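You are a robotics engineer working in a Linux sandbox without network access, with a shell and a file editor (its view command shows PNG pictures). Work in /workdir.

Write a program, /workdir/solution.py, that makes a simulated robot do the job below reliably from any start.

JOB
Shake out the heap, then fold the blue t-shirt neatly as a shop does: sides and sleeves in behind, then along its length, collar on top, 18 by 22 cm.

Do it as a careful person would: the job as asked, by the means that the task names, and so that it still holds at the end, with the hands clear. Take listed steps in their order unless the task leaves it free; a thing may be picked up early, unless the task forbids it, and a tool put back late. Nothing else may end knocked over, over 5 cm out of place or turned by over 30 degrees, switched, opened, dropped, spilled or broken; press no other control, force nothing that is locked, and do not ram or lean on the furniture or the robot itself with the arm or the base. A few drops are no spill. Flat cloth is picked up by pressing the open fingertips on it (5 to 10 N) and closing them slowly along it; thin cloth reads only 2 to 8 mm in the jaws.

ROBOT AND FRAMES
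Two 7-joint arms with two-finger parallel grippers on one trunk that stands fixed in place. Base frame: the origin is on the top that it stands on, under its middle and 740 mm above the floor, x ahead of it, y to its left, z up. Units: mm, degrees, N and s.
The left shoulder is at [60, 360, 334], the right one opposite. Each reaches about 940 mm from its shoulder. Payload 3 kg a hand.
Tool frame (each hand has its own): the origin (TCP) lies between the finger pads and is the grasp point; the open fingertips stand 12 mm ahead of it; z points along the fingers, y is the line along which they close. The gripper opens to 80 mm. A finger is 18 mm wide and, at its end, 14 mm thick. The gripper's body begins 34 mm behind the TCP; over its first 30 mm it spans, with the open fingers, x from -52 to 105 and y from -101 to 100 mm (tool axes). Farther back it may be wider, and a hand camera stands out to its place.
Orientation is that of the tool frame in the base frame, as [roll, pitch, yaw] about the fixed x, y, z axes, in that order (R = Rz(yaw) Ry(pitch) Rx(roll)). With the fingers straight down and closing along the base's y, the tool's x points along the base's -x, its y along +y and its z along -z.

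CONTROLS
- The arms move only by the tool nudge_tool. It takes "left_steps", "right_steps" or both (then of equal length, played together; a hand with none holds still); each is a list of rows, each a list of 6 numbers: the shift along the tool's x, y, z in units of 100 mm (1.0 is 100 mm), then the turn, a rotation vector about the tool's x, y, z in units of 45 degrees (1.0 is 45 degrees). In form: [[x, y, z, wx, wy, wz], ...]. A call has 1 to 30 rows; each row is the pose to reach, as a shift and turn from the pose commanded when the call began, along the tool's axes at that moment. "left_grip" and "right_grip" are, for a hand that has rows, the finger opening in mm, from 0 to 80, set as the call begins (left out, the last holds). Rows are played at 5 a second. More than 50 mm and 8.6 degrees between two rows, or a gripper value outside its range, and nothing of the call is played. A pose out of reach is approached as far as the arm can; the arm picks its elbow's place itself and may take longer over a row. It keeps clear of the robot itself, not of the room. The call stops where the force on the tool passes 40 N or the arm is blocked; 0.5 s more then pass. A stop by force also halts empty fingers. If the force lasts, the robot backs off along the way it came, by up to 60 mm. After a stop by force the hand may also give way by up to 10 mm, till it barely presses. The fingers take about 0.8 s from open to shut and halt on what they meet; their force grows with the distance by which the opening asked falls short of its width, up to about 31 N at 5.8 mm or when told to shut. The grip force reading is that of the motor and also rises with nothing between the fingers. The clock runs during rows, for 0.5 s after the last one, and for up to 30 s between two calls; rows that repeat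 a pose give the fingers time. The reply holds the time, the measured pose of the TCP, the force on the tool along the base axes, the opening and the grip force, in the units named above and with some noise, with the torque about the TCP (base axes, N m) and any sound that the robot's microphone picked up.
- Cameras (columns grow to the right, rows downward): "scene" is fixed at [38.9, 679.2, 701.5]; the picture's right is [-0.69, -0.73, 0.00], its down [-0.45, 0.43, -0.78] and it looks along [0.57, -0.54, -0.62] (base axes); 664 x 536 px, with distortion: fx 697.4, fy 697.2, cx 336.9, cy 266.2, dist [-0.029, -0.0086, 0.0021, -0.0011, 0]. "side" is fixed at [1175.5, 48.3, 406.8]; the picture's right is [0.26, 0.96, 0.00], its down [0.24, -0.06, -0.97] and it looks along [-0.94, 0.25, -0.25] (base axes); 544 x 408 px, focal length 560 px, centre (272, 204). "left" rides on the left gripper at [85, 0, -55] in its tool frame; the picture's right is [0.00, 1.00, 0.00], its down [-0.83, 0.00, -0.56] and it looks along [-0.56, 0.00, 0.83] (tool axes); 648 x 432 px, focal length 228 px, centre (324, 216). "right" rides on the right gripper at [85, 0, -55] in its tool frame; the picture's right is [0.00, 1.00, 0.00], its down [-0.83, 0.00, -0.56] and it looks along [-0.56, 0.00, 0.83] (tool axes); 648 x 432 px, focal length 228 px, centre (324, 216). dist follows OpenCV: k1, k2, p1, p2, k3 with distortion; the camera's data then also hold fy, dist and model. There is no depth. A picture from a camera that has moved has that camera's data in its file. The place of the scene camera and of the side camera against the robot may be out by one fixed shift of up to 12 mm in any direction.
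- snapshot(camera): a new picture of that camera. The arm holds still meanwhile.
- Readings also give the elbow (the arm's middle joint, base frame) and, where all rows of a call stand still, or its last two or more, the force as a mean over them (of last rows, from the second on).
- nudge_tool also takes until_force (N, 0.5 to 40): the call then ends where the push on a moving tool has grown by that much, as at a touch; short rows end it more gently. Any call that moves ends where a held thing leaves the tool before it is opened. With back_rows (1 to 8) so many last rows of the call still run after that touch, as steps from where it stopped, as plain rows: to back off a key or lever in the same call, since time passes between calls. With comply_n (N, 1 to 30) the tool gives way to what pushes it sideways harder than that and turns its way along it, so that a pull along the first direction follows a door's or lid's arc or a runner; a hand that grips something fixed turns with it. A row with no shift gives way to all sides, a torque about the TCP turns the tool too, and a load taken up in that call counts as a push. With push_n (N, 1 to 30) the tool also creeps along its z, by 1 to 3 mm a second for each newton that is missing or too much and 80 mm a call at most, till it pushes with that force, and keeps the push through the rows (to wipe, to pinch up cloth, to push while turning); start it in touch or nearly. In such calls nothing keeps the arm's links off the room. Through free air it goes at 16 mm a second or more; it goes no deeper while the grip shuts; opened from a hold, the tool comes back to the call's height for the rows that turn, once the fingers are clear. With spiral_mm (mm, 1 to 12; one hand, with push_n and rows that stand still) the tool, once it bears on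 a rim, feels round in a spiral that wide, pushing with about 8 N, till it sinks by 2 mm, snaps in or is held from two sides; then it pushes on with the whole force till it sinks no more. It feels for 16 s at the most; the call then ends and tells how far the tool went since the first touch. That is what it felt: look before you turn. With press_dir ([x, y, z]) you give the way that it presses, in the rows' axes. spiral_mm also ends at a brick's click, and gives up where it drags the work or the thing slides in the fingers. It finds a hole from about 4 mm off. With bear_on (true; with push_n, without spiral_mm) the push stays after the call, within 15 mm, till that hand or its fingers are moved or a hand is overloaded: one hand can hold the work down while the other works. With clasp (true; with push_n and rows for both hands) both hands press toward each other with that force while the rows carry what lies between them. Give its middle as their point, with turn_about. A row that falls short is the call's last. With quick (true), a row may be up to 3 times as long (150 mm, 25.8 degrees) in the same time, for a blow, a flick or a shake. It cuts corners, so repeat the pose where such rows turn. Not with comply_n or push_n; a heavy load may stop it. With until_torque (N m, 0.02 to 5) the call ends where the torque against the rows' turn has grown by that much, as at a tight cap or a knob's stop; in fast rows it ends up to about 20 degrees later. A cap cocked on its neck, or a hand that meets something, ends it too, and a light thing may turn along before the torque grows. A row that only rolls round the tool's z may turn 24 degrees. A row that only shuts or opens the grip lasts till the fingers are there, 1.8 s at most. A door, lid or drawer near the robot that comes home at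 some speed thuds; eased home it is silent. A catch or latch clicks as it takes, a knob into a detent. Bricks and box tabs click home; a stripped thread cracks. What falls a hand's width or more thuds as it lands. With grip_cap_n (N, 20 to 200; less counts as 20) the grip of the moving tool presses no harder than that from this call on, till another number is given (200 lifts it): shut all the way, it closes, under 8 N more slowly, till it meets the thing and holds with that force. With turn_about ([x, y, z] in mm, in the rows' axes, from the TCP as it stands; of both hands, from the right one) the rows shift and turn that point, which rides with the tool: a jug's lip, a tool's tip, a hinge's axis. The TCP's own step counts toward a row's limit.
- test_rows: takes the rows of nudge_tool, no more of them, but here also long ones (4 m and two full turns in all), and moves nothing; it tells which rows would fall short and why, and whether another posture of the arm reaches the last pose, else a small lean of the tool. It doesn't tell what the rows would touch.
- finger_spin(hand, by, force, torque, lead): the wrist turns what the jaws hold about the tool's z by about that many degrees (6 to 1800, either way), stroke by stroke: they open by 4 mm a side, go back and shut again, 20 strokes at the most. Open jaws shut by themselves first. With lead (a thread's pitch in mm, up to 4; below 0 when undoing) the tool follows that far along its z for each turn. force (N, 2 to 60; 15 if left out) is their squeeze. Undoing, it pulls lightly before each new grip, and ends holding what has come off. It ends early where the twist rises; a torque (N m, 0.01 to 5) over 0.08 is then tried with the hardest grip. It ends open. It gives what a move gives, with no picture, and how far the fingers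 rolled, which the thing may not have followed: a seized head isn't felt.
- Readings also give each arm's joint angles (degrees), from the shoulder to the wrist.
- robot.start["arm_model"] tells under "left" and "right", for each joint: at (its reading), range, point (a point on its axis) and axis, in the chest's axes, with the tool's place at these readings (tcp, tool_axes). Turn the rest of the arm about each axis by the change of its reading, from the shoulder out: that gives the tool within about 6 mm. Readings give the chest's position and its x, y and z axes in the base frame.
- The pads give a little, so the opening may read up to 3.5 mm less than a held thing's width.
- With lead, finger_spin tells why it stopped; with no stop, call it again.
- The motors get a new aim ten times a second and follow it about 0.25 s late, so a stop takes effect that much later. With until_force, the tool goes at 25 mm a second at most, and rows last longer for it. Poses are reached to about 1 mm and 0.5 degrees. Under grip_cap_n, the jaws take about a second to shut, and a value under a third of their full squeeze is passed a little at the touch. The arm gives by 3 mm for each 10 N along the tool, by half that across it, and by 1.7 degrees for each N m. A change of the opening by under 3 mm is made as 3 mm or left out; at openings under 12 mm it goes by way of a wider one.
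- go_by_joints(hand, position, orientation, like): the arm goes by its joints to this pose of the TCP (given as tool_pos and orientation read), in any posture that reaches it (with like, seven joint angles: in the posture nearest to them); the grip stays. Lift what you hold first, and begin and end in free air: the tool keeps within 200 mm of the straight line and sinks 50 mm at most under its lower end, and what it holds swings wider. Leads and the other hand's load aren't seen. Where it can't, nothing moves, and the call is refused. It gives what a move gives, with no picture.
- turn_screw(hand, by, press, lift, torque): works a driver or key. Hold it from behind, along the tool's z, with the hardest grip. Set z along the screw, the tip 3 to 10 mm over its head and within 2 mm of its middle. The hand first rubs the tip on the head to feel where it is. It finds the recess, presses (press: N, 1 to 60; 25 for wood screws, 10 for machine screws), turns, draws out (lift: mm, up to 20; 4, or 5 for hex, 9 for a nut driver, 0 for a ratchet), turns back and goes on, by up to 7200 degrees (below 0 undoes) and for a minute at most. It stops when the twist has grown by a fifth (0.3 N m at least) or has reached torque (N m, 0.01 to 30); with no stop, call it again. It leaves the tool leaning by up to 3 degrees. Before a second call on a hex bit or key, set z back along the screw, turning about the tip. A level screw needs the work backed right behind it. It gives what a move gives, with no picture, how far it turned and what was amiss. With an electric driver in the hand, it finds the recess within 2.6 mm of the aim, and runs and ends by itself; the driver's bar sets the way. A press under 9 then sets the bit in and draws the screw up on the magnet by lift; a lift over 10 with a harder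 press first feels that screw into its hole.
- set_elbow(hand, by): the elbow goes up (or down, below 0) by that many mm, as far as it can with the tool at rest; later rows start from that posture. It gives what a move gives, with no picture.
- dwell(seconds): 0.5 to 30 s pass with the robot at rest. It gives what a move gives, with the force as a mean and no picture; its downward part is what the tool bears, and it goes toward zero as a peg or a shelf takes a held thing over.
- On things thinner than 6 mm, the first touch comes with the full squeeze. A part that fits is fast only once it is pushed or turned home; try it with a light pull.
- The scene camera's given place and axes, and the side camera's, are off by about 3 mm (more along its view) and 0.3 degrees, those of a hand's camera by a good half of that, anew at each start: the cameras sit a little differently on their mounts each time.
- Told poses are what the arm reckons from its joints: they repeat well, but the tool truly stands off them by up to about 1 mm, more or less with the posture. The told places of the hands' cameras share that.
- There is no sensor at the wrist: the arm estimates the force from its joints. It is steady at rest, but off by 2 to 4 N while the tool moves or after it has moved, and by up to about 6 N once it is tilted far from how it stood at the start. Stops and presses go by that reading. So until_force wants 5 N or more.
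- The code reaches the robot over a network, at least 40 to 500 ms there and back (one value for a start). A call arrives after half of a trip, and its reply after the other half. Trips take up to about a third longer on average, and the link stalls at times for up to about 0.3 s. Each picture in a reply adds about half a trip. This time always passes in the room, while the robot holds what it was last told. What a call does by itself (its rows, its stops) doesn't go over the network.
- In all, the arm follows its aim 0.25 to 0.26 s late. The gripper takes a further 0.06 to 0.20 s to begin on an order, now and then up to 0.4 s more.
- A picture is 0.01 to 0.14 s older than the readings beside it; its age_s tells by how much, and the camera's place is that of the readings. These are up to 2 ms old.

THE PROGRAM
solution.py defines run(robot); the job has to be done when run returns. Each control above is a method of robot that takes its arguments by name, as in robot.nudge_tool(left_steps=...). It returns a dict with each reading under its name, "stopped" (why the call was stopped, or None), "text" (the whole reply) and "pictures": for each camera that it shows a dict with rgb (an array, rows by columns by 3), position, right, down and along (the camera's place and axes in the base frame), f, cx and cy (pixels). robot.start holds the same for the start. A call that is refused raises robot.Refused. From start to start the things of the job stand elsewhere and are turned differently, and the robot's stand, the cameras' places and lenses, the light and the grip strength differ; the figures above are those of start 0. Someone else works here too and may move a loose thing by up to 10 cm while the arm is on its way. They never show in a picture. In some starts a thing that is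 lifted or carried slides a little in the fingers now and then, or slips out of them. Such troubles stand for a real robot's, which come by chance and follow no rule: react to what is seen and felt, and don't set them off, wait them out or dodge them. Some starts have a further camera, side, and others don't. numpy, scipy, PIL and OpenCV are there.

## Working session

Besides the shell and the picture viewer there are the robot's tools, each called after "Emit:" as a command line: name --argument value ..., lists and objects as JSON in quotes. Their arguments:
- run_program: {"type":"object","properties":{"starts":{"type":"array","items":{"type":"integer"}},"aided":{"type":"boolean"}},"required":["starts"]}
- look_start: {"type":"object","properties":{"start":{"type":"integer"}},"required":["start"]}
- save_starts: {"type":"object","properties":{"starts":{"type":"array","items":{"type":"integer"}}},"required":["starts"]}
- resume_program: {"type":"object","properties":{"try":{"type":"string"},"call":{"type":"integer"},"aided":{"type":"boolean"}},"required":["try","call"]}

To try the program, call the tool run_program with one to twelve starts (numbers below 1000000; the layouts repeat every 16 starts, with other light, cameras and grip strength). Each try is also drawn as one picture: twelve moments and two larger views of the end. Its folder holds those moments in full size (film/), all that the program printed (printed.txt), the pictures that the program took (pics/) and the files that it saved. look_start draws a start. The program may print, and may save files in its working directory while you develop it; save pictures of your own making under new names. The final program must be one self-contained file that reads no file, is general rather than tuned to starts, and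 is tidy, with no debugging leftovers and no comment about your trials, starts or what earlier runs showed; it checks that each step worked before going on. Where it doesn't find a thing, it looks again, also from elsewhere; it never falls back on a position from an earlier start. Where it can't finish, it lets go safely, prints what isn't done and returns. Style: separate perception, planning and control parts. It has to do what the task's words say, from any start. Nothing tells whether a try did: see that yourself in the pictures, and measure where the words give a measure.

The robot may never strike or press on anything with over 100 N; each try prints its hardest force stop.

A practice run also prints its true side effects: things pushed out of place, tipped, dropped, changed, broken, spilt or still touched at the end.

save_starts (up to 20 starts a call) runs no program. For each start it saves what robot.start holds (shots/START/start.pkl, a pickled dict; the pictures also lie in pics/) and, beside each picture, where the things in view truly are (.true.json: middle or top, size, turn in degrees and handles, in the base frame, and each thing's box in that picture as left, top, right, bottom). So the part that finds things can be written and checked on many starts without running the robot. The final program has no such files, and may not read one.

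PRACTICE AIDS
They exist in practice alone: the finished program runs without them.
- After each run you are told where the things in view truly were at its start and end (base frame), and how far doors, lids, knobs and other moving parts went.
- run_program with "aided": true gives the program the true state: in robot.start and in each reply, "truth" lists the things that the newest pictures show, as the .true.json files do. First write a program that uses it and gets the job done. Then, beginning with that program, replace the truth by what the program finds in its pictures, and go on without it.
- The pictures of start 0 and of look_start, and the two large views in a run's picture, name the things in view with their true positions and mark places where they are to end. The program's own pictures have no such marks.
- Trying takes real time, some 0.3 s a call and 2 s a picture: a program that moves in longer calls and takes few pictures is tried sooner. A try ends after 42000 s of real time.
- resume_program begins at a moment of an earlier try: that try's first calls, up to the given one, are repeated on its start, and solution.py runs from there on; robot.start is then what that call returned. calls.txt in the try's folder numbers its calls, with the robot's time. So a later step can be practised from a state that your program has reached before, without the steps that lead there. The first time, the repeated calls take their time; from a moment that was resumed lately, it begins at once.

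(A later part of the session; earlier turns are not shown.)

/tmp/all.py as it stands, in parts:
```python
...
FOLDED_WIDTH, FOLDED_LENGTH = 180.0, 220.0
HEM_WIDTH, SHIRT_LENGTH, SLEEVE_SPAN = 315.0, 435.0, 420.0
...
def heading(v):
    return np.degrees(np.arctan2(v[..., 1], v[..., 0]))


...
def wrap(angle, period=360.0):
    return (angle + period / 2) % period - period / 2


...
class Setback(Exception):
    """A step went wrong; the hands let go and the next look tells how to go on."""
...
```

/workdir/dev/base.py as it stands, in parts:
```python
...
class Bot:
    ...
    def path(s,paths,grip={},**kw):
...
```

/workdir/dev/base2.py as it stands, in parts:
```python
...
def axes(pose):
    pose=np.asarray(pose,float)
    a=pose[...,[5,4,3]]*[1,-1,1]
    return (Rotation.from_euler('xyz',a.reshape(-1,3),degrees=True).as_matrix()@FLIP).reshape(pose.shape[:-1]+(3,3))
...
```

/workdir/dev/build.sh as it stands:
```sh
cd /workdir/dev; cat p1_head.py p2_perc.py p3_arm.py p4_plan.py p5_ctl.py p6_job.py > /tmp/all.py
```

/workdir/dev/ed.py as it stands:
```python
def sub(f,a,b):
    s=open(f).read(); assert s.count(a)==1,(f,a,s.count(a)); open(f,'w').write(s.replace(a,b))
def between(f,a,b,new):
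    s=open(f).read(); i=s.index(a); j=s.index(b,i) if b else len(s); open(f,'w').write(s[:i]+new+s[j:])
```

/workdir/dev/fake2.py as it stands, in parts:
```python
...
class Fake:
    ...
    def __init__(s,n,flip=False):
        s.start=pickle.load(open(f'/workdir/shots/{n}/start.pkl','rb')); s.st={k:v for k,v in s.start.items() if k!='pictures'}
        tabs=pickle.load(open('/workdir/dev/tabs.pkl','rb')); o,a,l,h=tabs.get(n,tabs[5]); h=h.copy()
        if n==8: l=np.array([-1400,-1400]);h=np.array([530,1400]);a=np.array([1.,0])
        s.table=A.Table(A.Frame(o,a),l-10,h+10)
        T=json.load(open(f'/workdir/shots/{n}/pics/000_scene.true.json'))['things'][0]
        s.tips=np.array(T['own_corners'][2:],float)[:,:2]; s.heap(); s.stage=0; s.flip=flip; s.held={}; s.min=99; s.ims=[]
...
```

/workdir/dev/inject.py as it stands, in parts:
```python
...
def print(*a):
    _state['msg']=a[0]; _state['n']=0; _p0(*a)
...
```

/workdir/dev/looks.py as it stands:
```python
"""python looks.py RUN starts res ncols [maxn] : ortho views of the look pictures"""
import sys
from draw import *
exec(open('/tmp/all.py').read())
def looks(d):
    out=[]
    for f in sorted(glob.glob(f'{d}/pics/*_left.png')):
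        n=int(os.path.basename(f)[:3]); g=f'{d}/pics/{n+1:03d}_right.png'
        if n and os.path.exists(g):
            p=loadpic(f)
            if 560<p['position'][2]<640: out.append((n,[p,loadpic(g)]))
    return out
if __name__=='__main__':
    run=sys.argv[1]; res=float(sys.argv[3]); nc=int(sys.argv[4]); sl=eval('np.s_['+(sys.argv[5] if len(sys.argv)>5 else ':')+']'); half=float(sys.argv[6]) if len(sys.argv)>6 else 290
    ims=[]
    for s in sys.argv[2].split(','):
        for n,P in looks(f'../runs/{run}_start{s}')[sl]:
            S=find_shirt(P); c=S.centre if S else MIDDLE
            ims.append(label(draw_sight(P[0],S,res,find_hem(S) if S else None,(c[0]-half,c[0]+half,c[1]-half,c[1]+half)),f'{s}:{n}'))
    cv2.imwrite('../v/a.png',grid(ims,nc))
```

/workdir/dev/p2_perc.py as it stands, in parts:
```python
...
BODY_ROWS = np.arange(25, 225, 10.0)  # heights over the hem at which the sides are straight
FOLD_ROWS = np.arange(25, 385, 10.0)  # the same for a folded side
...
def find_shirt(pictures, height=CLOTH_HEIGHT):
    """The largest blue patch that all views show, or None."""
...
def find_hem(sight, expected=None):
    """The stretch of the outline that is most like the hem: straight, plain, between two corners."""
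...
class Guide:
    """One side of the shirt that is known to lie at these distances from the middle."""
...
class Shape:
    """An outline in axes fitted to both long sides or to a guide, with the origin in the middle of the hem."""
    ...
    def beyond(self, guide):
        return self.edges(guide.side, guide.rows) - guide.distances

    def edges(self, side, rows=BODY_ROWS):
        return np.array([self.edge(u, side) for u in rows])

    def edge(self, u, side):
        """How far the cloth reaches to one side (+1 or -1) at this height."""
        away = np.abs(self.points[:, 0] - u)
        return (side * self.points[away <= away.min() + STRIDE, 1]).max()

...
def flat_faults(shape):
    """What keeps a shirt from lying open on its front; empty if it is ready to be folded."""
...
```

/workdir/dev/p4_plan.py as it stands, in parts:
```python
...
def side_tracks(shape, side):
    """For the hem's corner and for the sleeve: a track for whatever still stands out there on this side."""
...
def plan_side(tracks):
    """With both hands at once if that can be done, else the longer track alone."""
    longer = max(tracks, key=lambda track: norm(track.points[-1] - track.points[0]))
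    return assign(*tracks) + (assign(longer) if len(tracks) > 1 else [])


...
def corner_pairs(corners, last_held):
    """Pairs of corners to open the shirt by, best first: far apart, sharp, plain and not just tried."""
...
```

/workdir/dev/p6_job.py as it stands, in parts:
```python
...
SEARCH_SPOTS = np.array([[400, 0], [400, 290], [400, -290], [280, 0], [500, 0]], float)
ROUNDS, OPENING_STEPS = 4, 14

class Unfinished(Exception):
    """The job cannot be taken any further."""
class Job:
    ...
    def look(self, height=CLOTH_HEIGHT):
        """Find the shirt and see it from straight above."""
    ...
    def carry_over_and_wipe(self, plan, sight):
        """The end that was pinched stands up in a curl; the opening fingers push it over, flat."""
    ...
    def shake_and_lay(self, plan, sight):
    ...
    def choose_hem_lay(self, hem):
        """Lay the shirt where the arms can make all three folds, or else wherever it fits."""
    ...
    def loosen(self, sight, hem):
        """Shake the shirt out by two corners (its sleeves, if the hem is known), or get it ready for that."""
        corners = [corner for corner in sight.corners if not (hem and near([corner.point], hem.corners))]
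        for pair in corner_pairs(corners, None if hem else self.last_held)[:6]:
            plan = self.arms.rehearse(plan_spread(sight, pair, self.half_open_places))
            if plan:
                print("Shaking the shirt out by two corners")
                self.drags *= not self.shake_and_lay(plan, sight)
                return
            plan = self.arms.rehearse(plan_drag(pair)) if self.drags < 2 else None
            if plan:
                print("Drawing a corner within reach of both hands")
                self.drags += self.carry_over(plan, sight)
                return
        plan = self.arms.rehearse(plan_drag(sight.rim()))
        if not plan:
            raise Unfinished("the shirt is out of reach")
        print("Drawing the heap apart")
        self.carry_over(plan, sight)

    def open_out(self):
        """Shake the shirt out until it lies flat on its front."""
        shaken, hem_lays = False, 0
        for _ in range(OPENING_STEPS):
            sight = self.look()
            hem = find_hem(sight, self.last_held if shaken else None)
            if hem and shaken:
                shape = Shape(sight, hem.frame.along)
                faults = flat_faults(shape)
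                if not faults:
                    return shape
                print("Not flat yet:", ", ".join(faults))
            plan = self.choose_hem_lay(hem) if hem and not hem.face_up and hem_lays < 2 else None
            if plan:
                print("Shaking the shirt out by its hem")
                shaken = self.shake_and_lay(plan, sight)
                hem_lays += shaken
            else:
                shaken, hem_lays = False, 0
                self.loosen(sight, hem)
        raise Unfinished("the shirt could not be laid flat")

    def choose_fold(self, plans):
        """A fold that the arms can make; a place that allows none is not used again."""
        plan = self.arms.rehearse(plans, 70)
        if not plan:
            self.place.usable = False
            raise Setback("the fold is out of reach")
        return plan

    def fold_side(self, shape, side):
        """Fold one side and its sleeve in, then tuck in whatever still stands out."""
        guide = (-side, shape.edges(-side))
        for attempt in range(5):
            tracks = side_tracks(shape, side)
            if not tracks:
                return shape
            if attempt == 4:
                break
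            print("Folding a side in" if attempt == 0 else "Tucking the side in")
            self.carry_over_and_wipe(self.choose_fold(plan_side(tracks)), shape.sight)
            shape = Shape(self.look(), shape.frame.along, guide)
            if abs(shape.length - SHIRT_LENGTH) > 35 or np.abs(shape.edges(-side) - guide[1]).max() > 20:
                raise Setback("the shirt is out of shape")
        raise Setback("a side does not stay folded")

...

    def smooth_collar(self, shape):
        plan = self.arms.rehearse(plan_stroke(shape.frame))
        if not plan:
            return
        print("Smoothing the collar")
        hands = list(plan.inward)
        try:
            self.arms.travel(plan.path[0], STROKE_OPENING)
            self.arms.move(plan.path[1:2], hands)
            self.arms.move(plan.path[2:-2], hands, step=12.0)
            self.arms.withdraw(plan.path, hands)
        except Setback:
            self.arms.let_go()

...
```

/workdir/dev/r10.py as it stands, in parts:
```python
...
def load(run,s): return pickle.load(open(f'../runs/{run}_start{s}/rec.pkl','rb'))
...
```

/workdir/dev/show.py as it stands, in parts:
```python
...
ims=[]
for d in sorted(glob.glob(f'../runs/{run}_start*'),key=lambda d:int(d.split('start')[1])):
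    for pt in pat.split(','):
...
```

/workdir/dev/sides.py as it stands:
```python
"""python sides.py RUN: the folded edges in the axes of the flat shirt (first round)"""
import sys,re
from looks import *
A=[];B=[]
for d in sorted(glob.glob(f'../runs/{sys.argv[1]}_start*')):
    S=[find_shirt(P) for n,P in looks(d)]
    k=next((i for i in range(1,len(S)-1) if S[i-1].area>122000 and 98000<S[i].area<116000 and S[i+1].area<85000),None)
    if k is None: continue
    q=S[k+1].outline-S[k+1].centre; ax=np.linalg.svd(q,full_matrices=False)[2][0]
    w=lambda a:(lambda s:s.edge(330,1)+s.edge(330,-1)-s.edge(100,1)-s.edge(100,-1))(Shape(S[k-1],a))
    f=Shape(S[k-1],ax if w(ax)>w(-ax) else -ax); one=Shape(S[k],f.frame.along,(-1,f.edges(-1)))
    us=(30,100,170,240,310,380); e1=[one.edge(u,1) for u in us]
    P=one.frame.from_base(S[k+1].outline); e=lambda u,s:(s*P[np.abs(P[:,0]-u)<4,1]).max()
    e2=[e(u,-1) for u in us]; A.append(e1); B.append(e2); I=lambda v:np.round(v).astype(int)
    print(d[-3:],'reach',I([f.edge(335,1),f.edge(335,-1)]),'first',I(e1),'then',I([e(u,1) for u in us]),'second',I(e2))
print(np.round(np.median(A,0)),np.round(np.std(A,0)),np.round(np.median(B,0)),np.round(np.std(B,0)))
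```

```bash
cd /workdir/dev; cat > /tmp/e.py <<'E'
from ed import *
f='p6_job.py'
sub(f,'ROUNDS, OPENING_STEPS = 4, 14','ROUNDS, OPENING_STEPS = 4, 22')
sub(f,'''        for pair in corner_pairs(corners, None if hem else self.last_held)[:6]:
''','''        given_up = self.arms.misses // 2
        for pair in corner_pairs(corners, None if hem else self.last_held)[given_up:given_up + 6]:
''')
between(f,'    def open_out(','    def choose_fold(','''    def open_out(self):
        """Shake the shirt out, by two corners and by the hem in turn, until it lies flat on its front."""
        laid, by_hem = False, None
        for _ in range(OPENING_STEPS):
            sight = self.look()
            hem = find_hem(sight, self.last_held if laid else None)
            if hem and laid:
                shape = Shape(sight, hem.frame.along)
                faults = flat_faults(shape)
                if not faults:
                    return shape
                print("Not flat yet:", ", ".join(faults))
            by_hem = self.choose_hem_lay(hem) if hem and not hem.face_up and not by_hem else None
            if by_hem:
                print("Shaking the shirt out by its hem")
                laid = self.shake_and_lay(by_hem, sight)
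            else:
                laid = False
                self.loosen(sight, hem)
        raise Unfinished("the shirt could not be laid flat")

''')
between(f,'    def fold_side(','    def smooth_collar(','''    def fold_side(self, shape, side, rows):
        """Fold a side and its sleeve in till nothing stands out; these rows of the other side give the axes."""
        guide = Guide(-side, rows, shape.edges(-side, rows))
        for _ in range(4):
            if not side_tracks(shape, side):
                break
            print("Folding a side in")
            self.carry_over_and_wipe(self.choose_fold(plan_side(side_tracks(shape, side))), shape.sight)
            shape = Shape(self.look(), shape.frame.along, guide)
            if abs(shape.length - SHIRT_LENGTH) > 35 or np.percentile(np.abs(shape.beyond(guide)), 80) > 15:
                raise Setback("the shirt is out of shape")
        if side_tracks(shape, side):
            raise Setback("a side does not stay folded")
        return shape

    def fold_sides(self, shape):
        """The second fold runs parallel to the first; a sleeve that it pushes out is tucked in again."""
        shape = self.fold_side(shape, 1, BODY_ROWS)
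        shape = Shape(shape.sight, shape.frame.along, Guide(1, FOLD_ROWS, FOLDED_WIDTH / 2))
        shape = self.fold_side(shape, -1, FOLD_ROWS)
        return self.fold_side(shape, 1, FOLD_ROWS)

''')
sub('sides.py','(-1,f.edges(-1))','Guide(-1,BODY_ROWS,f.edges(-1))')
E
PYTHONPATH=. python /tmp/e.py; sh build.sh; time python fake2.py 9 3 2 2>&1 | tail -50; cat > /tmp/c.py <<'E'
import sys; sys.path.insert(0,'/workdir/dev')
from looks import *
for run in ('014','015'):
  for d in sorted(glob.glob(f'../runs/{run}_start*')):
    S=[find_shirt(P) for n,P in looks(d)]
    k=next((i for i in range(1,len(S)-1) if S[i-1].area>122000 and 98000<S[i].area<116000 and S[i+1].area<85000),None)
    if k is None: continue
    q=S[k+1].outline-S[k+1].centre; ax=np.linalg.svd(q,full_matrices=False)[2][0]
    w=lambda a:(lambda s:s.edge(330,1)+s.edge(330,-1)-s.edge(100,1)-s.edge(100,-1))(Shape(S[k-1],a))
    f=Shape(S[k-1],ax if w(ax)>w(-ax) else -ax); g=Guide(-1,BODY_ROWS,f.edges(-1)); one=Shape(S[k],f.frame.along,g)
    b=Shape(S[k],one.frame.along,Guide(1,FOLD_ROWS,90.)); g2=Guide(1,FOLD_ROWS,b.edges(1,FOLD_ROWS)); two=Shape(S[k+1],b.frame.along,g2)
    us=(30,100,170,240,310,380); I=lambda v:np.round(v).astype(int)
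    print(d[-3:],'dev',I([np.percentile(abs(one.beyond(g)),80),np.percentile(abs(two.beyond(g2)),80)]),'turn',np.round(wrap(heading(b.frame.along)-heading(one.frame.along)),1),'2nd reach',I([b.edge(16,-1),b.edge(335,-1)]),'after',I([two.edge(u,1) for u in us]),I([two.edge(u,-1) for u in us]),len(side_tracks(two,1)),len(side_tracks(two,-1)))
E
python /tmp/c.py
```

```text
===== 9
Shaking the shirt out by two corners
Shaking the shirt out by its hem
Folding a side in
     low slack -4 [111. 150.  88. -89. -28.   0.] [ 167. -167.   88.   91.  -23.    6.]
Folding a side in
     low slack -10 [207. 205.  80. -74. -23.  -5.] [211.  12.  80.  91.   9.  -4.]
Folding a side in
Folding a side in
Folding the collar end over
     low slack -9 [ 397. -216.   42.    2.  -36.    0.] [ 239. -221.   42.    2.  -20.  -18.]
     low slack -9 [ 397. -216.   66.    2.  -36.    0.] [ 239. -221.   66.    2.  -20.  -18.]
Smoothing the collar
The shirt measures 171 by 222 mm
The shirt is folded
  clock 179 cpu 28
===== 3
Shaking the shirt out by two corners
Shaking the shirt out by its hem
Folding a side in
Folding a side in
Folding a side in
Folding a side in
Folding the collar end over
Smoothing the collar
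The shirt measures 169 by 222 mm
The shirt is folded
  clock 180 cpu 19
===== 2
Shaking the shirt out by two corners
Shaking the shirt out by its hem
Folding a side in
Folding a side in
Folding a side in
Folding a side in
Folding the collar end over
Smoothing the collar
The shirt measures 167 by 224 mm
The shirt is folded
  clock 181 cpu 17
101 dev [0 1] turn 1.1 2nd reach [135 177] after [89 91 91 89 89 92] [95 96 97 98 97 98] 0 0
102 dev [1 1] turn -0.6 2nd reach [153 195] after [90 90 90 90 90 89] [93 90 83 77 70 66] 0 0
103 dev [1 1] turn 0.7 2nd reach [146 189] after [89 90 91 90 89 89] [89 90 86 83 83 83] 0 0
104 dev [1 1] turn 2.0 2nd reach [135 172] after [89 91 91 88 91 90] [66 78 87 91 92 79] 0 0
105 dev [1 1] turn -1.9 2nd reach [151 179] after [88 91 90 89 90 91] [94 97 95 94 90 88] 0 0
106 dev [1 2] turn -1.4 2nd reach [150 175] after [86 90 91 88 90 87] [80 82 81 75 72 70] 0 0
108 dev [1 1] turn -4.1 2nd reach [110 161] after [87 90 90 88 89 93] [77 85 88 85 82 82] 0 0
109 dev [1 1] turn -2.1 2nd reach [156 185] after [80 89 92 90 90 88] [87 94 88 84 76 73] 0 0
111 dev [1 1] turn 1.2 2nd reach [132 178] after [91 90 90 90 90 92] [84 88 87 82 78 74] 0 0
t96 dev [0 1] turn -1.3 2nd reach [146 176] after [88 90 91 90 91 89] [98 94 89 80 72 68] 0 0
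t98 dev [1 1] turn 1.9 2nd reach [152 183] after [85 90 90 90 89 90] [88 89 85 81 73 67] 0 0
t99 dev [1 1] turn -1.7 2nd reach [132 205] after [84 89 90 90 89 91] [88 90 89 84 79 72] 0 0
113 dev [1 1] turn -0.7 2nd reach [141 202] after [88 90 91 91 90 89] [76 79 86 81 77 72] 0 0
114 dev [0 2] turn -0.9 2nd reach [143 178] after [89 93 91 90 90 92] [91 95 97 98 99 95] 0 0
115 dev [1 1] turn -2.3 2nd reach [163 184] after [87 91 91 90 90 90] [89 91 96 94 90 87] 0 0
116 dev [1 1] turn 1.4 2nd reach [138 176] after [85 90 92 92 90 89] [83 89 97 90 89 87] 0 0
118 dev [1 1] turn 1.8 2nd reach [152 195] after [87 90 91 91 89 89] [85 86 94 95 91 85] 0 0
120 dev [1 6] turn 2.6 2nd reach [142 187] after [79 89 95 92 93 73] [73 79 82 79 72 63] 1 0
121 dev [2 1] turn -1.4 2nd reach [155 191] after [79 90 91 90 90 88] [82 85 82 76 68 62] 0 0
123 dev [1 1] turn -0.6 2nd reach [160 191] after [82 89 90 90 90 88] [104 103  97  95  91  88] 0 1
125 dev [1 2] turn 0.2 2nd reach [144 192] after [86 90 92 92 89 91] [84 94 90 87 81 79] 0 0
126 dev [1 1] turn 3.1 2nd reach [151 194] after [85 90 91 90 90 88] [106 100  94  84  75  64] 0 1
real	1m4.554s
user	0m58.613s
sys	0m5.922s
```

```bash
cd /workdir/dev; cat spikes.py; python spikes.py 013 014 015 2>&1 | cut -c1-220 | tail -40; python -m pyflakes /tmp/all.py; python -m pycodestyle --max-line-length=120 /tmp/all.py | head; awk 'length>120' /tmp/all.py
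```

```text
import sys,glob,pickle,re; sys.path.insert(0,'/tmp'); from all import *
rows=[]
for d in sorted(sum([glob.glob(f'../runs/{r}_*') for r in sys.argv[1:]],[])):
    try: R=[x for x in pickle.load(open(d+'/rec.pkl','rb')) if x[0]=='nudge_tool']
    except Exception: continue
    for i,(n,k,r) in enumerate(R):
        if k.get('push_n') and 0 in (k.get('left_grip'),k.get('right_grip')):
            for h in NAME:
                if k.get(h+'_grip')!=0: continue
                sp=0
                for j in (i,i+1):
                    m=re.search(r'row 1 \('+h+r' hand\): the force on the tool passed its limit at (\d+)',R[j][2]['stopped'] or '')
                    if m: sp=int(m.group(1))*(1 if j==i else -1)
                a=Arms.__new__(Arms); a.readings=r; S=a.stance()[NAME.index(h)]
                p=R[i-1][2]
                rows.append((sp,p[h+'_tool_pos'][2],S[2],S[4],r[h+'_finger_gap'],p[h+'_ft_force'][2],r[h+'_ft_force'][2],r['clock']-p['clock'],k['push_n'],r[h+'_gripper_force'],h=='right'))
A=np.array(rows,float); np.set_printoptions(precision=1,suppress=True,linewidth=200)
print(len(A),(A[:,0]!=0).sum()); print('spike z0 z1 tilt gap F0 F1 dt push gripF right'); print(A[A[:,0]!=0]); print(np.percentile(A[A[:,0]==0],[10,50,90],axis=0))
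for lo,hi in ((0,15),(15,16),(16,17),(17,18),(18,20),(20,40)):
    m=(A[:,2]>=lo)&(A[:,2]<hi); print(lo,hi,m.sum(),(A[m,0]!=0).sum(),'missed',(A[m,4]<1).sum())
436 18
spike z0 z1 tilt gap F0 F1 dt push gripF right
[[ 47.   16.1  15.8  11.6   2.8   2.2   7.1   2.2   8.   35.2   1. ]
 [ 50.   14.4  13.8   0.1   4.    2.1   6.2   3.5   8.    6.    1. ]
 [ 72.   16.1  16.4  11.6   2.9   1.1   0.3   1.9   8.   30.8   1. ]
 [-48.   16.7  15.   -0.    2.7   0.9  -0.1   1.9   8.   27.3   1. ]
 [ 46.   20.1  14.8  -0.    0.    0.4   5.5   3.4   8.   20.5   1. ]
 [ 46.   15.4  13.5  -0.1   4.1  -0.1   5.    3.3   8.    7.4   1. ]
 [ 62.   16.4  14.2 -12.    3.1   0.1   1.5   2.1   8.   36.8   0. ]
 [ 53.   17.9  17.4 -24.    2.4   1.2   2.4   2.5   8.   39.9   1. ]
 [-48.   16.8  16.8 -12.    3.4   1.4   2.2   1.6   8.   26.    1. ]
 [ 78.   19.2  14.2 -11.9   4.5   1.1   1.5   1.5   8.   13.5   1. ]
 [ 51.   18.8  15.8   0.6   3.7   0.7   1.3   2.4   8.   11.3   1. ]
 [ 49.   16.4  16.2 -11.7   4.    0.5   4.1   1.8   8.    6.6   1. ]
 [ 56.   17.   16.3 -11.6   3.7   0.5  -0.2   1.5   8.   12.2   1. ]
 [ 50.   18.   15.2 -23.9   2.8   0.2  -1.    1.3   8.    7.9   1. ]
 [ 67.   16.7  17.  -23.6   4.    3.6   0.    1.4   8.   11.2   0. ]
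 [ 53.   17.4  12.3  -0.    3.9   0.   -0.2   1.7   8.   11.4   1. ]
 [ 58.   17.   17.1 -23.8   4.5   1.1   2.3   2.6   8.   12.7   0. ]
 [ 51.   17.3  15.4 -11.8   4.6   2.1  23.1   2.5   8.    6.6   1. ]]
[[  0.   15.4  14.5 -23.8   1.9   0.2   4.4   1.6   8.    8.8   0. ]
 [  0.   18.2  16.3   0.1   3.2   1.6   7.7   2.4   8.   27.2   1. ]
 [  0.   22.4  18.8  11.9   4.2   4.    8.9   5.7   8.   39.8   1. ]]
0 15 94 6 missed 3
15 16 88 5 missed 3
16 17 98 4 missed 5
17 18 77 3 missed 5
18 20 57 0 missed 0
20 40 19 0 missed 5
python3.13: No module named pyflakes
python3.13: No module named pycodestyle
```

```bash
cd /workdir/runs; cat > /tmp/g.py <<'E'
import glob,re,collections
for f in sorted(glob.glob('01[0345]_start*/log.txt')):
    msg='';L=open(f).read().split('\n')
    for i,l in enumerate(L):
        if l.startswith('## ') and not l.startswith('## Setb') and 'INJECT' not in l: msg=l[3:].strip()
        elif 'passed its limit' in l and not l.startswith('##'):
            print(f[:12],msg[-14:],re.sub(r'STOP stopped in |the force on the tool passed its limit at','',re.sub(r'^\S+ \S+ \S+ ','',l))[:150])
E
python /tmp/g.py; grep -h -m1 'passed its limit' 015_start*/log.txt | head -2 | cut -c1-600; python - <<'E'
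import pickle,glob
for d in sorted(glob.glob('015_start*'))[:12]:
    for n,k,r in pickle.load(open(d+'/rec.pkl','rb')):
        if r.get('stopped') and 'limit' in r['stopped']: print(r['text'][:1500]); raise SystemExit
E
```

```text
010_start66/ by two corners l=1 r=1 push_n=8.0 lgrip=0 rgrip=0 L[325,94,15,-119,0,0] F[0,0,1] g4.2 R[340,-121,15,95,1,0] F[0,-1,1] g3.8 row 1 (right hand):  54 N (the readings ar
010_start73/ ding a side in l=1 r=1 push_n=8.0 lgrip=0 rgrip=0 L[187,172,17,-93,-24,0] F[0,1,7] g3.0 R[138,-165,18,86,-24,0] F[1,2,0] g2.5 row 1 (right hand):  58 N (the readings
010_start77/ by two corners l=1 r=1 push_n=8.0 lgrip=0 rgrip=0 L[349,324,17,-88,-24,0] F[2,-1,5] g2.4 R[465,141,15,124,12,-1] F[-1,1,0] g3.6 row 1 (left hand):  47 N (the reading
013_start80/ ding a side in l=1 r=1 push_n=8.0 lgrip=12 rgrip=12 L[621,-87,15,43,0,0] F[-1,-1,1] g12.0 R[344,-290,17,43,-12,0] F[-1,1,0] g11.8 row 1 (right hand):  52 N (the read
013_start81/ by two corners l=1 r=1 push_n=8.0 lgrip=12 rgrip=12 L[396,475,14,-97,0,0] F[0,0,4] g10.6 R[494,278,15,116,0,0] F[-1,2,0] g13.1 row 1 (left hand):  50 N (the readings
013_start83/ out by its hem l=1 r=1 push_n=8.0 lgrip=0 rgrip=0 L[286,146,17,1,-24,0] F[2,-3,2] g3.8 R[295,-127,16,182,12,0] F[-1,0,7] g2.8 row 1 (right hand):  47 N (the readings
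013_start86/ by two corners l=1 r=1 lgrip=0 rgrip=0 L[341,110,14,-133,0,0] F[-2,-2,2] g3.9 R[291,-101,17,80,0,0] F[1,0,3] g2.1 row 1 (left hand):  49 N (the readings are from aft
013_start86/ out by its hem l=1 r=1 push_n=8.0 lgrip=12 rgrip=12 L[241,8,16,-50,12,0] F[0,0,0] g12.0 R[448,188,16,129,12,0] F[-2,0,2] g11.0 row 1 (left hand):  48 N (the readings
013_start89/ by two corners l=1 r=1 push_n=8.0 lgrip=0 rgrip=0 L[251,109,16,-93,-12,0] F[-2,-2,6] g3.1 R[360,-77,14,122,0,0] F[-2,0,6] g4.0 row 1 (right hand):  50 N (the reading
014_start101 out by its hem l=1 r=1 push_n=8.0 lgrip=0 rgrip=0 L[358,121,17,-25,-24,0] F[0,-1,1] g3.6 R[249,-124,16,155,12,0] F[0,1,0] g2.9 row 1 (right hand):  72 N (the reading
014_start102 by two corners l=14 r=14 L[340,108,15,-132,0,0] F[-2,0,2] g3.1 R[294,-102,14,80,0,0] F[0,-1,2] g2.7 row 1 (right hand):  48 N (the readings are from after the stop);
014_start102 by two corners l=1 r=1 push_n=8.0 lgrip=0 rgrip=0 L[343,105,15,-132,0,0] F[-3,1,3] g4.1 R[291,-99,15,76,0,0] F[0,-1,6] g0.0 row 1 (right hand):  46 N (the readings a
014_start105 by two corners l=1 r=1 push_n=8.0 lgrip=0 rgrip=0 L[247,109,18,-89,-12,0] F[0,-1,2] g3.0 R[360,-78,14,123,0,0] F[0,2,5] g4.1 row 1 (right hand):  46 N (the readings 
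014_start106 by two corners l=1 r=1 push_n=8.0 lgrip=0 rgrip=0 L[350,257,14,-65,-12,0] F[-1,-1,2] g3.1 R[417,-192,14,74,0,0] F[0,-1,0] g4.5 row 1 (left hand):  62 N (the readings
014_start108 by two corners l=1 r=1 push_n=8.0 lgrip=0 rgrip=0 L[386,260,16,-89,0,0] F[1,1,4] g3.8 R[209,-160,17,34,-24,0] F[-2,0,2] g2.4 row 1 (right hand):  53 N (the readings 
014_start96/ ding a side in l=15 r=15 L[357,201,16,40,0,0] F[0,0,2] g3.4 R[170,-42,16,40,-12,0] F[0,-2,14] g3.4 row 1 (right hand):  48 N (the readings are from after the stop); 
015_start115 by two corners l=1 r=1 push_n=8.0 lgrip=0 rgrip=0 L[383,73,20,-133,0,0] F[0,0,4] g5.8 R[197,-77,14,40,-12,0] F[0,0,2] g4.5 row 1 (right hand):  78 N (the readings ar
015_start118 by two corners l=1 r=1 push_n=8.0 lgrip=0 rgrip=0 L[340,109,17,-133,0,0] F[1,-1,3] g3.4 R[296,-103,16,77,1,0] F[-1,-1,1] g3.7 row 1 (right hand):  51 N (the readings
015_start118 by two corners l=1 r=1 push_n=8.0 lgrip=0 rgrip=0 L[601,90,14,-132,0,0] F[0,0,2] g3.4 R[258,-145,16,35,-12,0] F[-2,1,4] g4.0 row 1 (right hand):  49 N (the readings 
015_start118 by two corners l=1 r=1 push_n=8.0 lgrip=0 rgrip=0 L[481,258,16,-128,0,0] F[0,0,0] g3.1 R[320,-164,16,116,-12,0] F[0,-2,0] g3.7 row 1 (right hand):  56 N (the reading
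015_start118 by two corners l=1 r=1 push_n=8.0 lgrip=0 rgrip=0 L[441,137,18,-79,0,0] F[0,2,0] g3.1 R[333,-274,15,94,-24,0] F[-1,0,-1] g2.8 row 1 (right hand):  50 N (the readings
015_start118 by two corners l=1 r=1 push_n=8.0 lgrip=0 rgrip=0 L[196,170,17,-44,-24,0] F[1,0,0] g4.0 R[505,-100,15,144,0,0] F[-1,0,2] g4.0 row 1 (left hand):  67 N (the readings 
015_start121 by two corners l=1 r=1 push_n=8.0 lgrip=0 rgrip=0 L[259,-5,20,-46,1,0] F[0,1,4] g11.4 R[398,-191,12,121,0,0] F[0,1,0] g3.9 row 1 (right hand):  53 N (the readings ar
015_start121 by two corners l=1 r=1 push_n=8.0 lgrip=0 rgrip=0 L[276,159,17,-119,-24,0] F[-1,2,2] g4.5 R[226,-173,17,72,-24,0] F[0,0,2] g2.7 row 1 (left hand):  58 N (the reading
015_start125 out by its hem l=2 r=2 lgrip=0 rgrip=0 L[294,145,17,-2,-12,-1] F[-2,-1,1] g3.8 R[289,-121,17,178,0,0] F[0,3,1] g4.4 row 2 (left hand):  54 N (the readings are from a
015_start125 ding a side in l=1 r=1 push_n=8.0 lgrip=0 rgrip=0 L[228,212,17,-69,-24,0] F[-1,0,2] g3.2 R[182,-110,15,70,-12,0] F[0,0,23] g4.6 row 1 (right hand):  51 N (the readin
130 t204.4 w83471 l=1 r=1 push_n=8.0 lgrip=0 rgrip=0 L[383,73,20,-133,0,0] F[0,0,4] g5.8 R[197,-77,14,40,-12,0] F[0,0,2] g4.5 STOP stopped in row 1 (right hand): the force on the tool passed its limit at 78 N (the readings are from after the stop); the commanded pose is now the measured one  | [[219,-21,15],[205,40,12],[286,80,9],[283,-71,10]] [191,1,6] 0.25 39.0
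16 t27.5 w80271 l=1 r=1 push_n=8.0 lgrip=0 rgrip=0 L[340,109,17,-133,0,0] F[1,-1,3] g3.4 R[296,-103,16,77,1,0] F[-1,-1,1] g3.7 STOP stopped in row 1 (right hand): the force on the tool passed its limit at 51 N (the readings are from after the stop); the commanded pose is now the measured one  | [[368,-47,1],[309,-4,1],[340,108,1],[297,-91,2]] [261,78,5] 0.2 110.0
clock: 204.4
left_tool_pos: [382.7, 73.1, 20.4]
left_orientation: [179.9, -0.2, 47.2]
left_ft_force: [0.2, 0.0, 4.2]
left_ft_torque: [0.08, 0.2, 0.11]
left_finger_gap: 5.8
left_gripper_force: 13.9
left_joint angles: [-3.6, 30.6, 35.1, 142.7, -57.6, 20.5, -49.4]
left_elbow: [282.1, 326.0, 572.0]
right_tool_pos: [196.9, -77.4, 14.2]
right_orientation: [-179.9, -11.9, -140.2]
right_ft_force: [0.5, 0.2, 1.5]
right_ft_torque: [0.11, -0.04, 0.0]
right_finger_gap: 4.5
right_gripper_force: 13.5
right_joint angles: [28.4, 19.2, 26.1, 160.5, -21.9, 14.9, 36.1]
right_elbow: [196.1, -244.9, 608.1]
left joints allow a turn about the tool's z of: [170.0, -220.0]
right joints allow a turn about the tool's z of: [140.0, -280.0]
chest position: [0.0, 0.1, 334.1]
chest axes: [[1.0, 0.0, 0.0], [0.0, 1.0, 0.0], [0.0, 0.0, 1.0]]
stops so far: 1, the hardest at 78 N
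stopped in row 1 (right hand): the force on the tool passed its limit at 78 N (the readings are from after the stop); the commanded pose is now the measured one
```

```bash
cd /workdir/dev; cat > unused.py <<'E'
import ast,re,sys
s=open('/tmp/all.py').read(); t=ast.parse(s)
names=set()
for n in ast.walk(t):
    if isinstance(n,(ast.FunctionDef,ast.ClassDef)): names.add(n.name)
    if isinstance(n,ast.Name) and isinstance(n.ctx,ast.Store): names.add(n.id)
    if isinstance(n,ast.Attribute) and isinstance(n.ctx,ast.Store): names.add(n.attr)
    if isinstance(n,ast.alias): names.add(n.asname or n.name)
    if isinstance(n,ast.arg): names.add(n.arg)
print([x for x in names if len(re.findall(r'\b'+x+r'\b',s))<2], len(s.split('\n')), max(map(len,s.split('\n'))))
E
python unused.py; cp /tmp/all.py ../solution.py; cp /tmp/all.py old15/all16.py
```

```text
[] 1269 120
```

Emit:
run_program --starts '[128,129,130,131,132,134,135,136,137,140,141,142]'

```text
start 128: the program ran to its end; ended at 177 s after 121 calls; force stops 2, the hardest at 53 N; side effects: none; picture: runs/016_start128/film.png
truly, at the start (base frame, mm): blue t-shirt middle [497.0, 382.0, 32.0], its own corners (two of the hem, then the upper outer ends) [[576.0, 376.0, 1.0], [503.0, 378.0, 1.0], [461.0, 487.0, 1.0], [540.0, 299.0, 1.0]], the middle of its top edge [417.0, 416.0, 5.0], 21% lying open
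truly, at the end (base frame, mm): blue t-shirt middle [314.0, -115.0, 14.0], its own corners (two of the hem, then the upper outer ends) [[287.0, -193.0, 10.0], [258.0, -152.0, 14.0], [252.0, -97.0, 21.0], [342.0, -128.0, 11.0]], the middle of its top edge [225.0, -190.0, 2.0], 29% lying open
Shaking the shirt out by two corners
Shaking the shirt out by its hem
Folding a side in
Folding a side in
Folding the collar end over
Smoothing the collar
The shirt measures 179 by 227 mm
The shirt is folded

start 129: the program ran to its end; ended at 1290 s after 790 calls; force stops 0; side effects: none; picture: runs/016_start129/film.png
truly, at the start (base frame, mm): blue t-shirt middle [438.0, 367.0, 32.0], its own corners (two of the hem, then the upper outer ends) [[517.0, 366.0, 1.0], [445.0, 363.0, 1.0], [396.0, 469.0, 1.0], [487.0, 286.0, 1.0]], the middle of its top edge [356.0, 396.0, 5.0], 21% lying open
truly, at the end (base frame, mm): blue t-shirt middle [327.0, -81.0, 14.0], its own corners (two of the hem, then the upper outer ends) [[261.0, -145.0, 15.0], [229.0, -117.0, 10.0], [275.0, -25.0, 10.0], [299.0, -105.0, 27.0]], the middle of its top edge [255.0, -153.0, 18.0], 27% lying open
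Shaking the shirt out by two corners
Shaking the shirt out by two corners
Shaking the shirt out by two corners
Shaking the shirt out by two corners
Shaking the shirt out by its hem
Not flat yet: shoulders not spread, sleeve underneath
Shaking the shirt out by two corners
Shaking the shirt out by its hem
Folding a side in
Folding a side in
Folding a side in
Folding a side in
Folding a side in
Folding the collar end over
Smoothing the collar
The shirt measures 214 by 211 mm
Not right yet: wrong width
Shaking the shirt out by two corners
Shaking the shirt out by two corners
Shaking the shirt out by two corners
Shaking the shirt out by two corners
Shaking the shirt out by two corners
Shaking the shirt out by two corners
Shaking the shirt out by its hem
Setback: an arm fell short of its aim
Shaking the shirt out by two corners
Shaking the shirt out by its hem
Setback: an arm fell short of its aim
Shaking the shirt out by two corners
Shaking the shirt out by its hem
Not flat yet: body not spread, wrong length, shoulders not spread, sleeve underneath
Shaking the shirt out by two corners
Shaking the shirt out by its hem
Not flat yet: wrong length, hem not straight, shoulders not spread, sleeve underneath
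Shaking the shirt out by two corners
Shaking the shirt out by its hem
Not flat yet: shoulders not spread, sleeve underneath
Shaking the shirt out by two corners
Shaking the shirt out by its hem
Folding a side in
Folding a side in
Folding the collar end over
Smoothing the collar
The shirt measures 188 by 210 mm
The shirt is folded

start 130: the program ran to its end; ended at 184 s after 129 calls; force stops 0; side effects: none; picture: runs/016_start130/film.png
truly, at the start (base frame, mm): blue t-shirt middle [324.0, -15.0, 32.0], its own corners (two of the hem, then the upper outer ends) [[396.0, -48.0, 1.0], [328.0, -22.0, 1.0], [326.0, 95.0, 1.0], [337.0, -109.0, 1.0]], the middle of its top edge [260.0, 43.0, 5.0], 20% lying open
truly, at the end (base frame, mm): blue t-shirt middle [460.0, 206.0, 14.0], its own corners (two of the hem, then the upper outer ends) [[502.0, 299.0, 12.0], [541.0, 246.0, 10.0], [503.0, 164.0, 10.0], [427.0, 241.0, 9.0]], the middle of its top edge [544.0, 269.0, 2.0], 26% lying open
Shaking the shirt out by two corners
Shaking the shirt out by its hem
Folding a side in
Folding a side in
Folding the collar end over
Smoothing the collar
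The shirt measures 177 by 223 mm
The shirt is folded

start 131: the program ran to its end; ended at 183 s after 124 calls; force stops 1, the hardest at 47 N; side effects: none; picture: runs/016_start131/film.png
truly, at the start (base frame, mm): blue t-shirt middle [426.0, -5.0, 32.0], its own corners (two of the hem, then the upper outer ends) [[505.0, -15.0, 1.0], [432.0, -9.0, 1.0], [397.0, 102.0, 1.0], [465.0, -91.0, 1.0]], the middle of its top edge [348.0, 34.0, 5.0], 20% lying open
truly, at the end (base frame, mm): blue t-shirt middle [260.0, 2.0, 14.0], its own corners (two of the hem, then the upper outer ends) [[193.0, -16.0, 14.0], [174.0, 40.0, 12.0], [253.0, 65.0, 9.0], [253.0, -35.0, 17.0]], the middle of its top edge [163.0, -6.0, 2.0], 26% lying open
Shaking the shirt out by two corners
Shaking the shirt out by its hem
Folding a side in
Folding a side in
Folding the collar end over
Smoothing the collar
The shirt measures 187 by 212 mm
The shirt is folded

start 132: the program ran to its end; ended at 221 s after 144 calls; force stops 0; side effects: none; picture: runs/016_start132/film.png
truly, at the start (base frame, mm): blue t-shirt middle [481.0, 410.0, 32.0], its own corners (two of the hem, then the upper outer ends) [[558.0, 392.0, 1.0], [487.0, 405.0, 1.0], [462.0, 519.0, 1.0], [512.0, 321.0, 1.0]], the middle of its top edge [407.0, 456.0, 5.0], 20% lying open
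truly, at the end (base frame, mm): blue t-shirt middle [312.0, -86.0, 13.0], its own corners (two of the hem, then the upper outer ends) [[267.0, -167.0, 14.0], [220.0, -129.0, 12.0], [308.0, -44.0, 8.0], [284.0, -107.0, 11.0]], the middle of its top edge [221.0, -132.0, 16.0], 28% lying open
Shaking the shirt out by two corners
Shaking the shirt out by its hem
Folding a side in
Folding a side in
Folding a side in
Folding the collar end over
Smoothing the collar
The shirt measures 197 by 214 mm
The shirt is folded

start 134: the program ran to its end; ended at 196 s after 123 calls; force stops 0; side effects: none; picture: runs/016_start134/film.png
truly, at the start (base frame, mm): blue t-shirt middle [307.0, 4.0, 32.0], its own corners (two of the hem, then the upper outer ends) [[368.0, -47.0, 1.0], [309.0, -4.0, 1.0], [338.0, 109.0, 1.0], [294.0, -90.0, 1.0]], the middle of its top edge [261.0, 78.0, 5.0], 20% lying open
truly, at the end (base frame, mm): blue t-shirt middle [417.0, 244.0, 15.0], its own corners (two of the hem, then the upper outer ends) [[431.0, 342.0, 14.0], [512.0, 304.0, 14.0], [451.0, 204.0, 9.0], [371.0, 231.0, 13.0]], the middle of its top edge [467.0, 327.0, 15.0], 26% lying open
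Shaking the shirt out by two corners
Shaking the shirt out by its hem
Folding a side in
Folding a side in
Folding the collar end over
Smoothing the collar
The shirt measures 181 by 210 mm
The shirt is folded

start 135: the program ran to its end; ended at 262 s after 165 calls; force stops 1, the hardest at 47 N; side effects: none; picture: runs/016_start135/film.png
truly, at the start (base frame, mm): blue t-shirt middle [373.0, -8.0, 32.0], its own corners (two of the hem, then the upper outer ends) [[410.0, -78.0, 1.0], [372.0, -15.0, 1.0], [441.0, 79.0, 1.0], [326.0, -90.0, 1.0]], the middle of its top edge [358.0, 78.0, 5.0], 21% lying open
truly, at the end (base frame, mm): blue t-shirt middle [473.0, 184.0, 14.0], its own corners (two of the hem, then the upper outer ends) [[508.0, 254.0, 10.0], [547.0, 224.0, 9.0], [512.0, 159.0, 19.0], [443.0, 250.0, 11.0]], the middle of its top edge [563.0, 238.0, 2.0], 27% lying open
Shaking the shirt out by two corners
Shaking the shirt out by its hem
Not flat yet: body not spread, wrong length, shoulders not spread, sleeve underneath
Shaking the shirt out by two corners
Shaking the shirt out by its hem
Folding a side in
Folding a side in
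Folding the collar end over
Smoothing the collar
The shirt measures 188 by 219 mm
The shirt is folded

start 136: the program ran to its end; ended at 213 s after 140 calls; force stops 1, the hardest at 47 N; side effects: none; picture: runs/016_start136/film.png
truly, at the start (base frame, mm): blue t-shirt middle [213.0, -31.0, 32.0], its own corners (two of the hem, then the upper outer ends) [[137.0, -53.0, 1.0], [206.0, -29.0, 1.0], [283.0, -117.0, 1.0], [143.0, 32.0, 1.0]], the middle of its top edge [300.0, -35.0, 5.0], 21% lying open
truly, at the end (base frame, mm): blue t-shirt middle [500.0, 86.0, 14.0], its own corners (two of the hem, then the upper outer ends) [[543.0, 181.0, 21.0], [569.0, 116.0, 15.0], [561.0, 35.0, 15.0], [494.0, 109.0, 5.0]], the middle of its top edge [560.0, 171.0, 14.0], 26% lying open
Shaking the shirt out by two corners
Shaking the shirt out by two corners
Shaking the shirt out by its hem
Folding a side in
Folding a side in
Folding the collar end over
Smoothing the collar
The shirt measures 180 by 212 mm
The shirt is folded

start 137: the program ran to its end; ended at 184 s after 120 calls; force stops 1, the hardest at 55 N; side effects: none; picture: runs/016_start137/film.png
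truly, at the start (base frame, mm): blue t-shirt middle [299.0, 9.0, 32.0], its own corners (two of the hem, then the upper outer ends) [[378.0, 14.0, 1.0], [306.0, 5.0, 1.0], [249.0, 107.0, 1.0], [355.0, -68.0, 1.0]], the middle of its top edge [215.0, 30.0, 5.0], 21% lying open
truly, at the end (base frame, mm): blue t-shirt middle [303.0, 72.0, 14.0], its own corners (two of the hem, then the upper outer ends) [[272.0, 167.0, 10.0], [329.0, 164.0, 9.0], [353.0, 86.0, 17.0], [265.0, 44.0, 18.0]], the middle of its top edge [304.0, 173.0, 7.0], 27% lying open
Shaking the shirt out by two corners
Shaking the shirt out by its hem
Folding a side in
Folding a side in
Folding the collar end over
Smoothing the collar
The shirt measures 190 by 218 mm
The shirt is folded

start 140: the program ran to its end; ended at 298 s after 185 calls; force stops 1, the hardest at 42 N; side effects: none; picture: runs/016_start140/film.png
truly, at the start (base frame, mm): blue t-shirt middle [339.0, -133.0, 32.0], its own corners (two of the hem, then the upper outer ends) [[393.0, -191.0, 1.0], [341.0, -141.0, 1.0], [384.0, -32.0, 1.0], [315.0, -224.0, 1.0]], the middle of its top edge [304.0, -54.0, 5.0], 20% lying open
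truly, at the end (base frame, mm): blue t-shirt middle [333.0, 188.0, 14.0], its own corners (two of the hem, then the upper outer ends) [[250.0, 220.0, 10.0], [301.0, 248.0, 14.0], [368.0, 231.0, 9.0], [318.0, 171.0, 11.0]], the middle of its top edge [259.0, 263.0, 2.0], 28% lying open
Shaking the shirt out by two corners
Shaking the shirt out by two corners
Shaking the shirt out by its hem
Not flat yet: shoulders not spread
Shaking the shirt out by two corners
Shaking the shirt out by its hem
Folding a side in
Folding a side in
Folding the collar end over
Smoothing the collar
The shirt measures 193 by 217 mm
The shirt is folded

start 141: the program ran to its end; ended at 823 s after 543 calls; force stops 1, the hardest at 54 N; side effects: none; picture: runs/016_start141/film.png
truly, at the start (base frame, mm): blue t-shirt middle [401.0, 220.0, 32.0], its own corners (two of the hem, then the upper outer ends) [[480.0, 228.0, 1.0], [408.0, 216.0, 1.0], [348.0, 316.0, 1.0], [459.0, 145.0, 1.0]], the middle of its top edge [317.0, 239.0, 5.0], 21% lying open
truly, at the end (base frame, mm): blue t-shirt middle [345.0, 0.0, 7.0], its own corners (two of the hem, then the upper outer ends) [[278.0, -235.0, 7.0], [460.0, -46.0, 1.0], [315.0, 257.0, 9.0], [513.0, -123.0, 9.0]], the middle of its top edge [435.0, 125.0, 2.0], 54% lying open
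Shaking the shirt out by two corners
Shaking the shirt out by two corners
Setback: the cloth slipped out of the fingers
Shaking the shirt out by two corners
Shaking the shirt out by two corners
Shaking the shirt out by two corners
Shaking the shirt out by two corners
Shaking the shirt out by its hem
Setback: the fingers caught no cloth
Shaking the shirt out by two corners
Shaking the shirt out by its hem
Setback: the fingers caught no cloth
Shaking the shirt out by two corners
Shaking the shirt out by its hem
Setback: the fingers caught no cloth
Shaking the shirt out by two corners
Shaking the shirt out by its hem
Setback: the fingers caught no cloth
Shaking the shirt out by two corners
Shaking the shirt out by its hem
Setback: the fingers caught no cloth
Shaking the shirt out by two corners
Shaking the shirt out by its hem
Setback: the fingers caught no cloth
Shaking the shirt out by two corners
Shaking the shirt out by its hem
Setback: the fingers caught no cloth
Shaking the shirt out by two corners
Shaking the shirt out by its hem
Setback: the fingers caught no cloth
Shaking the shirt out by two corners
The shirt is not folded as asked: the shirt could not be laid flat

start 142: the program ran to its end; ended at 229 s after 166 calls; force stops 0; side effects: none; picture: runs/016_start142/film.png
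truly, at the start (base frame, mm): blue t-shirt middle [381.0, 14.0, 32.0], its own corners (two of the hem, then the upper outer ends) [[446.0, -31.0, 1.0], [384.0, 7.0, 1.0], [403.0, 122.0, 1.0], [377.0, -80.0, 1.0]], the middle of its top edge [329.0, 84.0, 5.0], 21% lying open
truly, at the end (base frame, mm): blue t-shirt middle [335.0, 166.0, 14.0], its own corners (two of the hem, then the upper outer ends) [[228.0, 231.0, 16.0], [295.0, 282.0, 15.0], [379.0, 152.0, 11.0], [305.0, 123.0, 9.0]], the middle of its top edge [293.0, 242.0, 16.0], 28% lying open
Shaking the shirt out by two corners
Shaking the shirt out by its hem
Folding a side in
Folding a side in
Folding a side in
Folding the collar end over
Smoothing the collar
The shirt measures 185 by 217 mm
The shirt is folded
```

```bash
cd /workdir/dev; python packs.py 016_start128 016_start129 016_start130 016_start131 016_start132 016_start134 016_start135 016_start136 016_start137 016_start140 016_start142; python sides.py 016
```

```text
016_start128 [] 
016_start129 [] 
016_start130 [] 
016_start131 [] 
016_start132 [] 
016_start134 [] 
016_start135 [] 
016_start136 [] 
016_start137 [] 
016_start140 [] 
016_start142 [] 
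128 reach [201 185] first [82 87 85 86 85 87] then [68 75 74 74 73 76] second [103 105 103 103 102 102]
129 reach [191 182] first [100 100  98  98  94  90] then [90 93 94 94 91 89] second [84 87 92 90 90 90]
130 reach [211 181] first [86 88 88 87 87 88] then [80 80 79 77 75 74] second [102 103 102 102 101 100]
131 reach [197 185] first [95 98 98 95 95 92] then [81 86 88 86 87 85] second [89 91 94 90 89 91]
132 reach [184 215] first [95 99 99 94 92 88] then [94 99 99 94 92 88] second [94 94 91 92 93 97]
134 reach [198 168] first [91 94 94 88 89 84] then [82 85 83 78 75 69] second [ 82  83  91  94 100 104]
135 reach [195 183] first [86 89 87 87 89 92] then [70 74 76 76 79 83] second [111 109 112 109 106 104]
136 reach [186 205] first [76 85 90 91 93 93] then [65 73 79 81 82 81] second [106 104 105 101  99  95]
137 reach [190 191] first [81 86 90 88 86 87] then [71 76 78 78 75 75] second [ 98 106 104 105 100  96]
140 reach [186 188] first [65 75 85 91 89 91] then [55 70 83 87 87 89] second [105 111 108 104  96  91]
142 reach [190 183] first [81 89 89 86 86 89] then [77 83 81 77 75 73] second [109 107 108 103 102 101]
[86. 89. 90. 88. 89. 89.] [10.  7.  5.  4.  3.  3.] [102. 104. 103. 102. 100.  97.] [10.  9.  7.  6.  5.  5.]
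```

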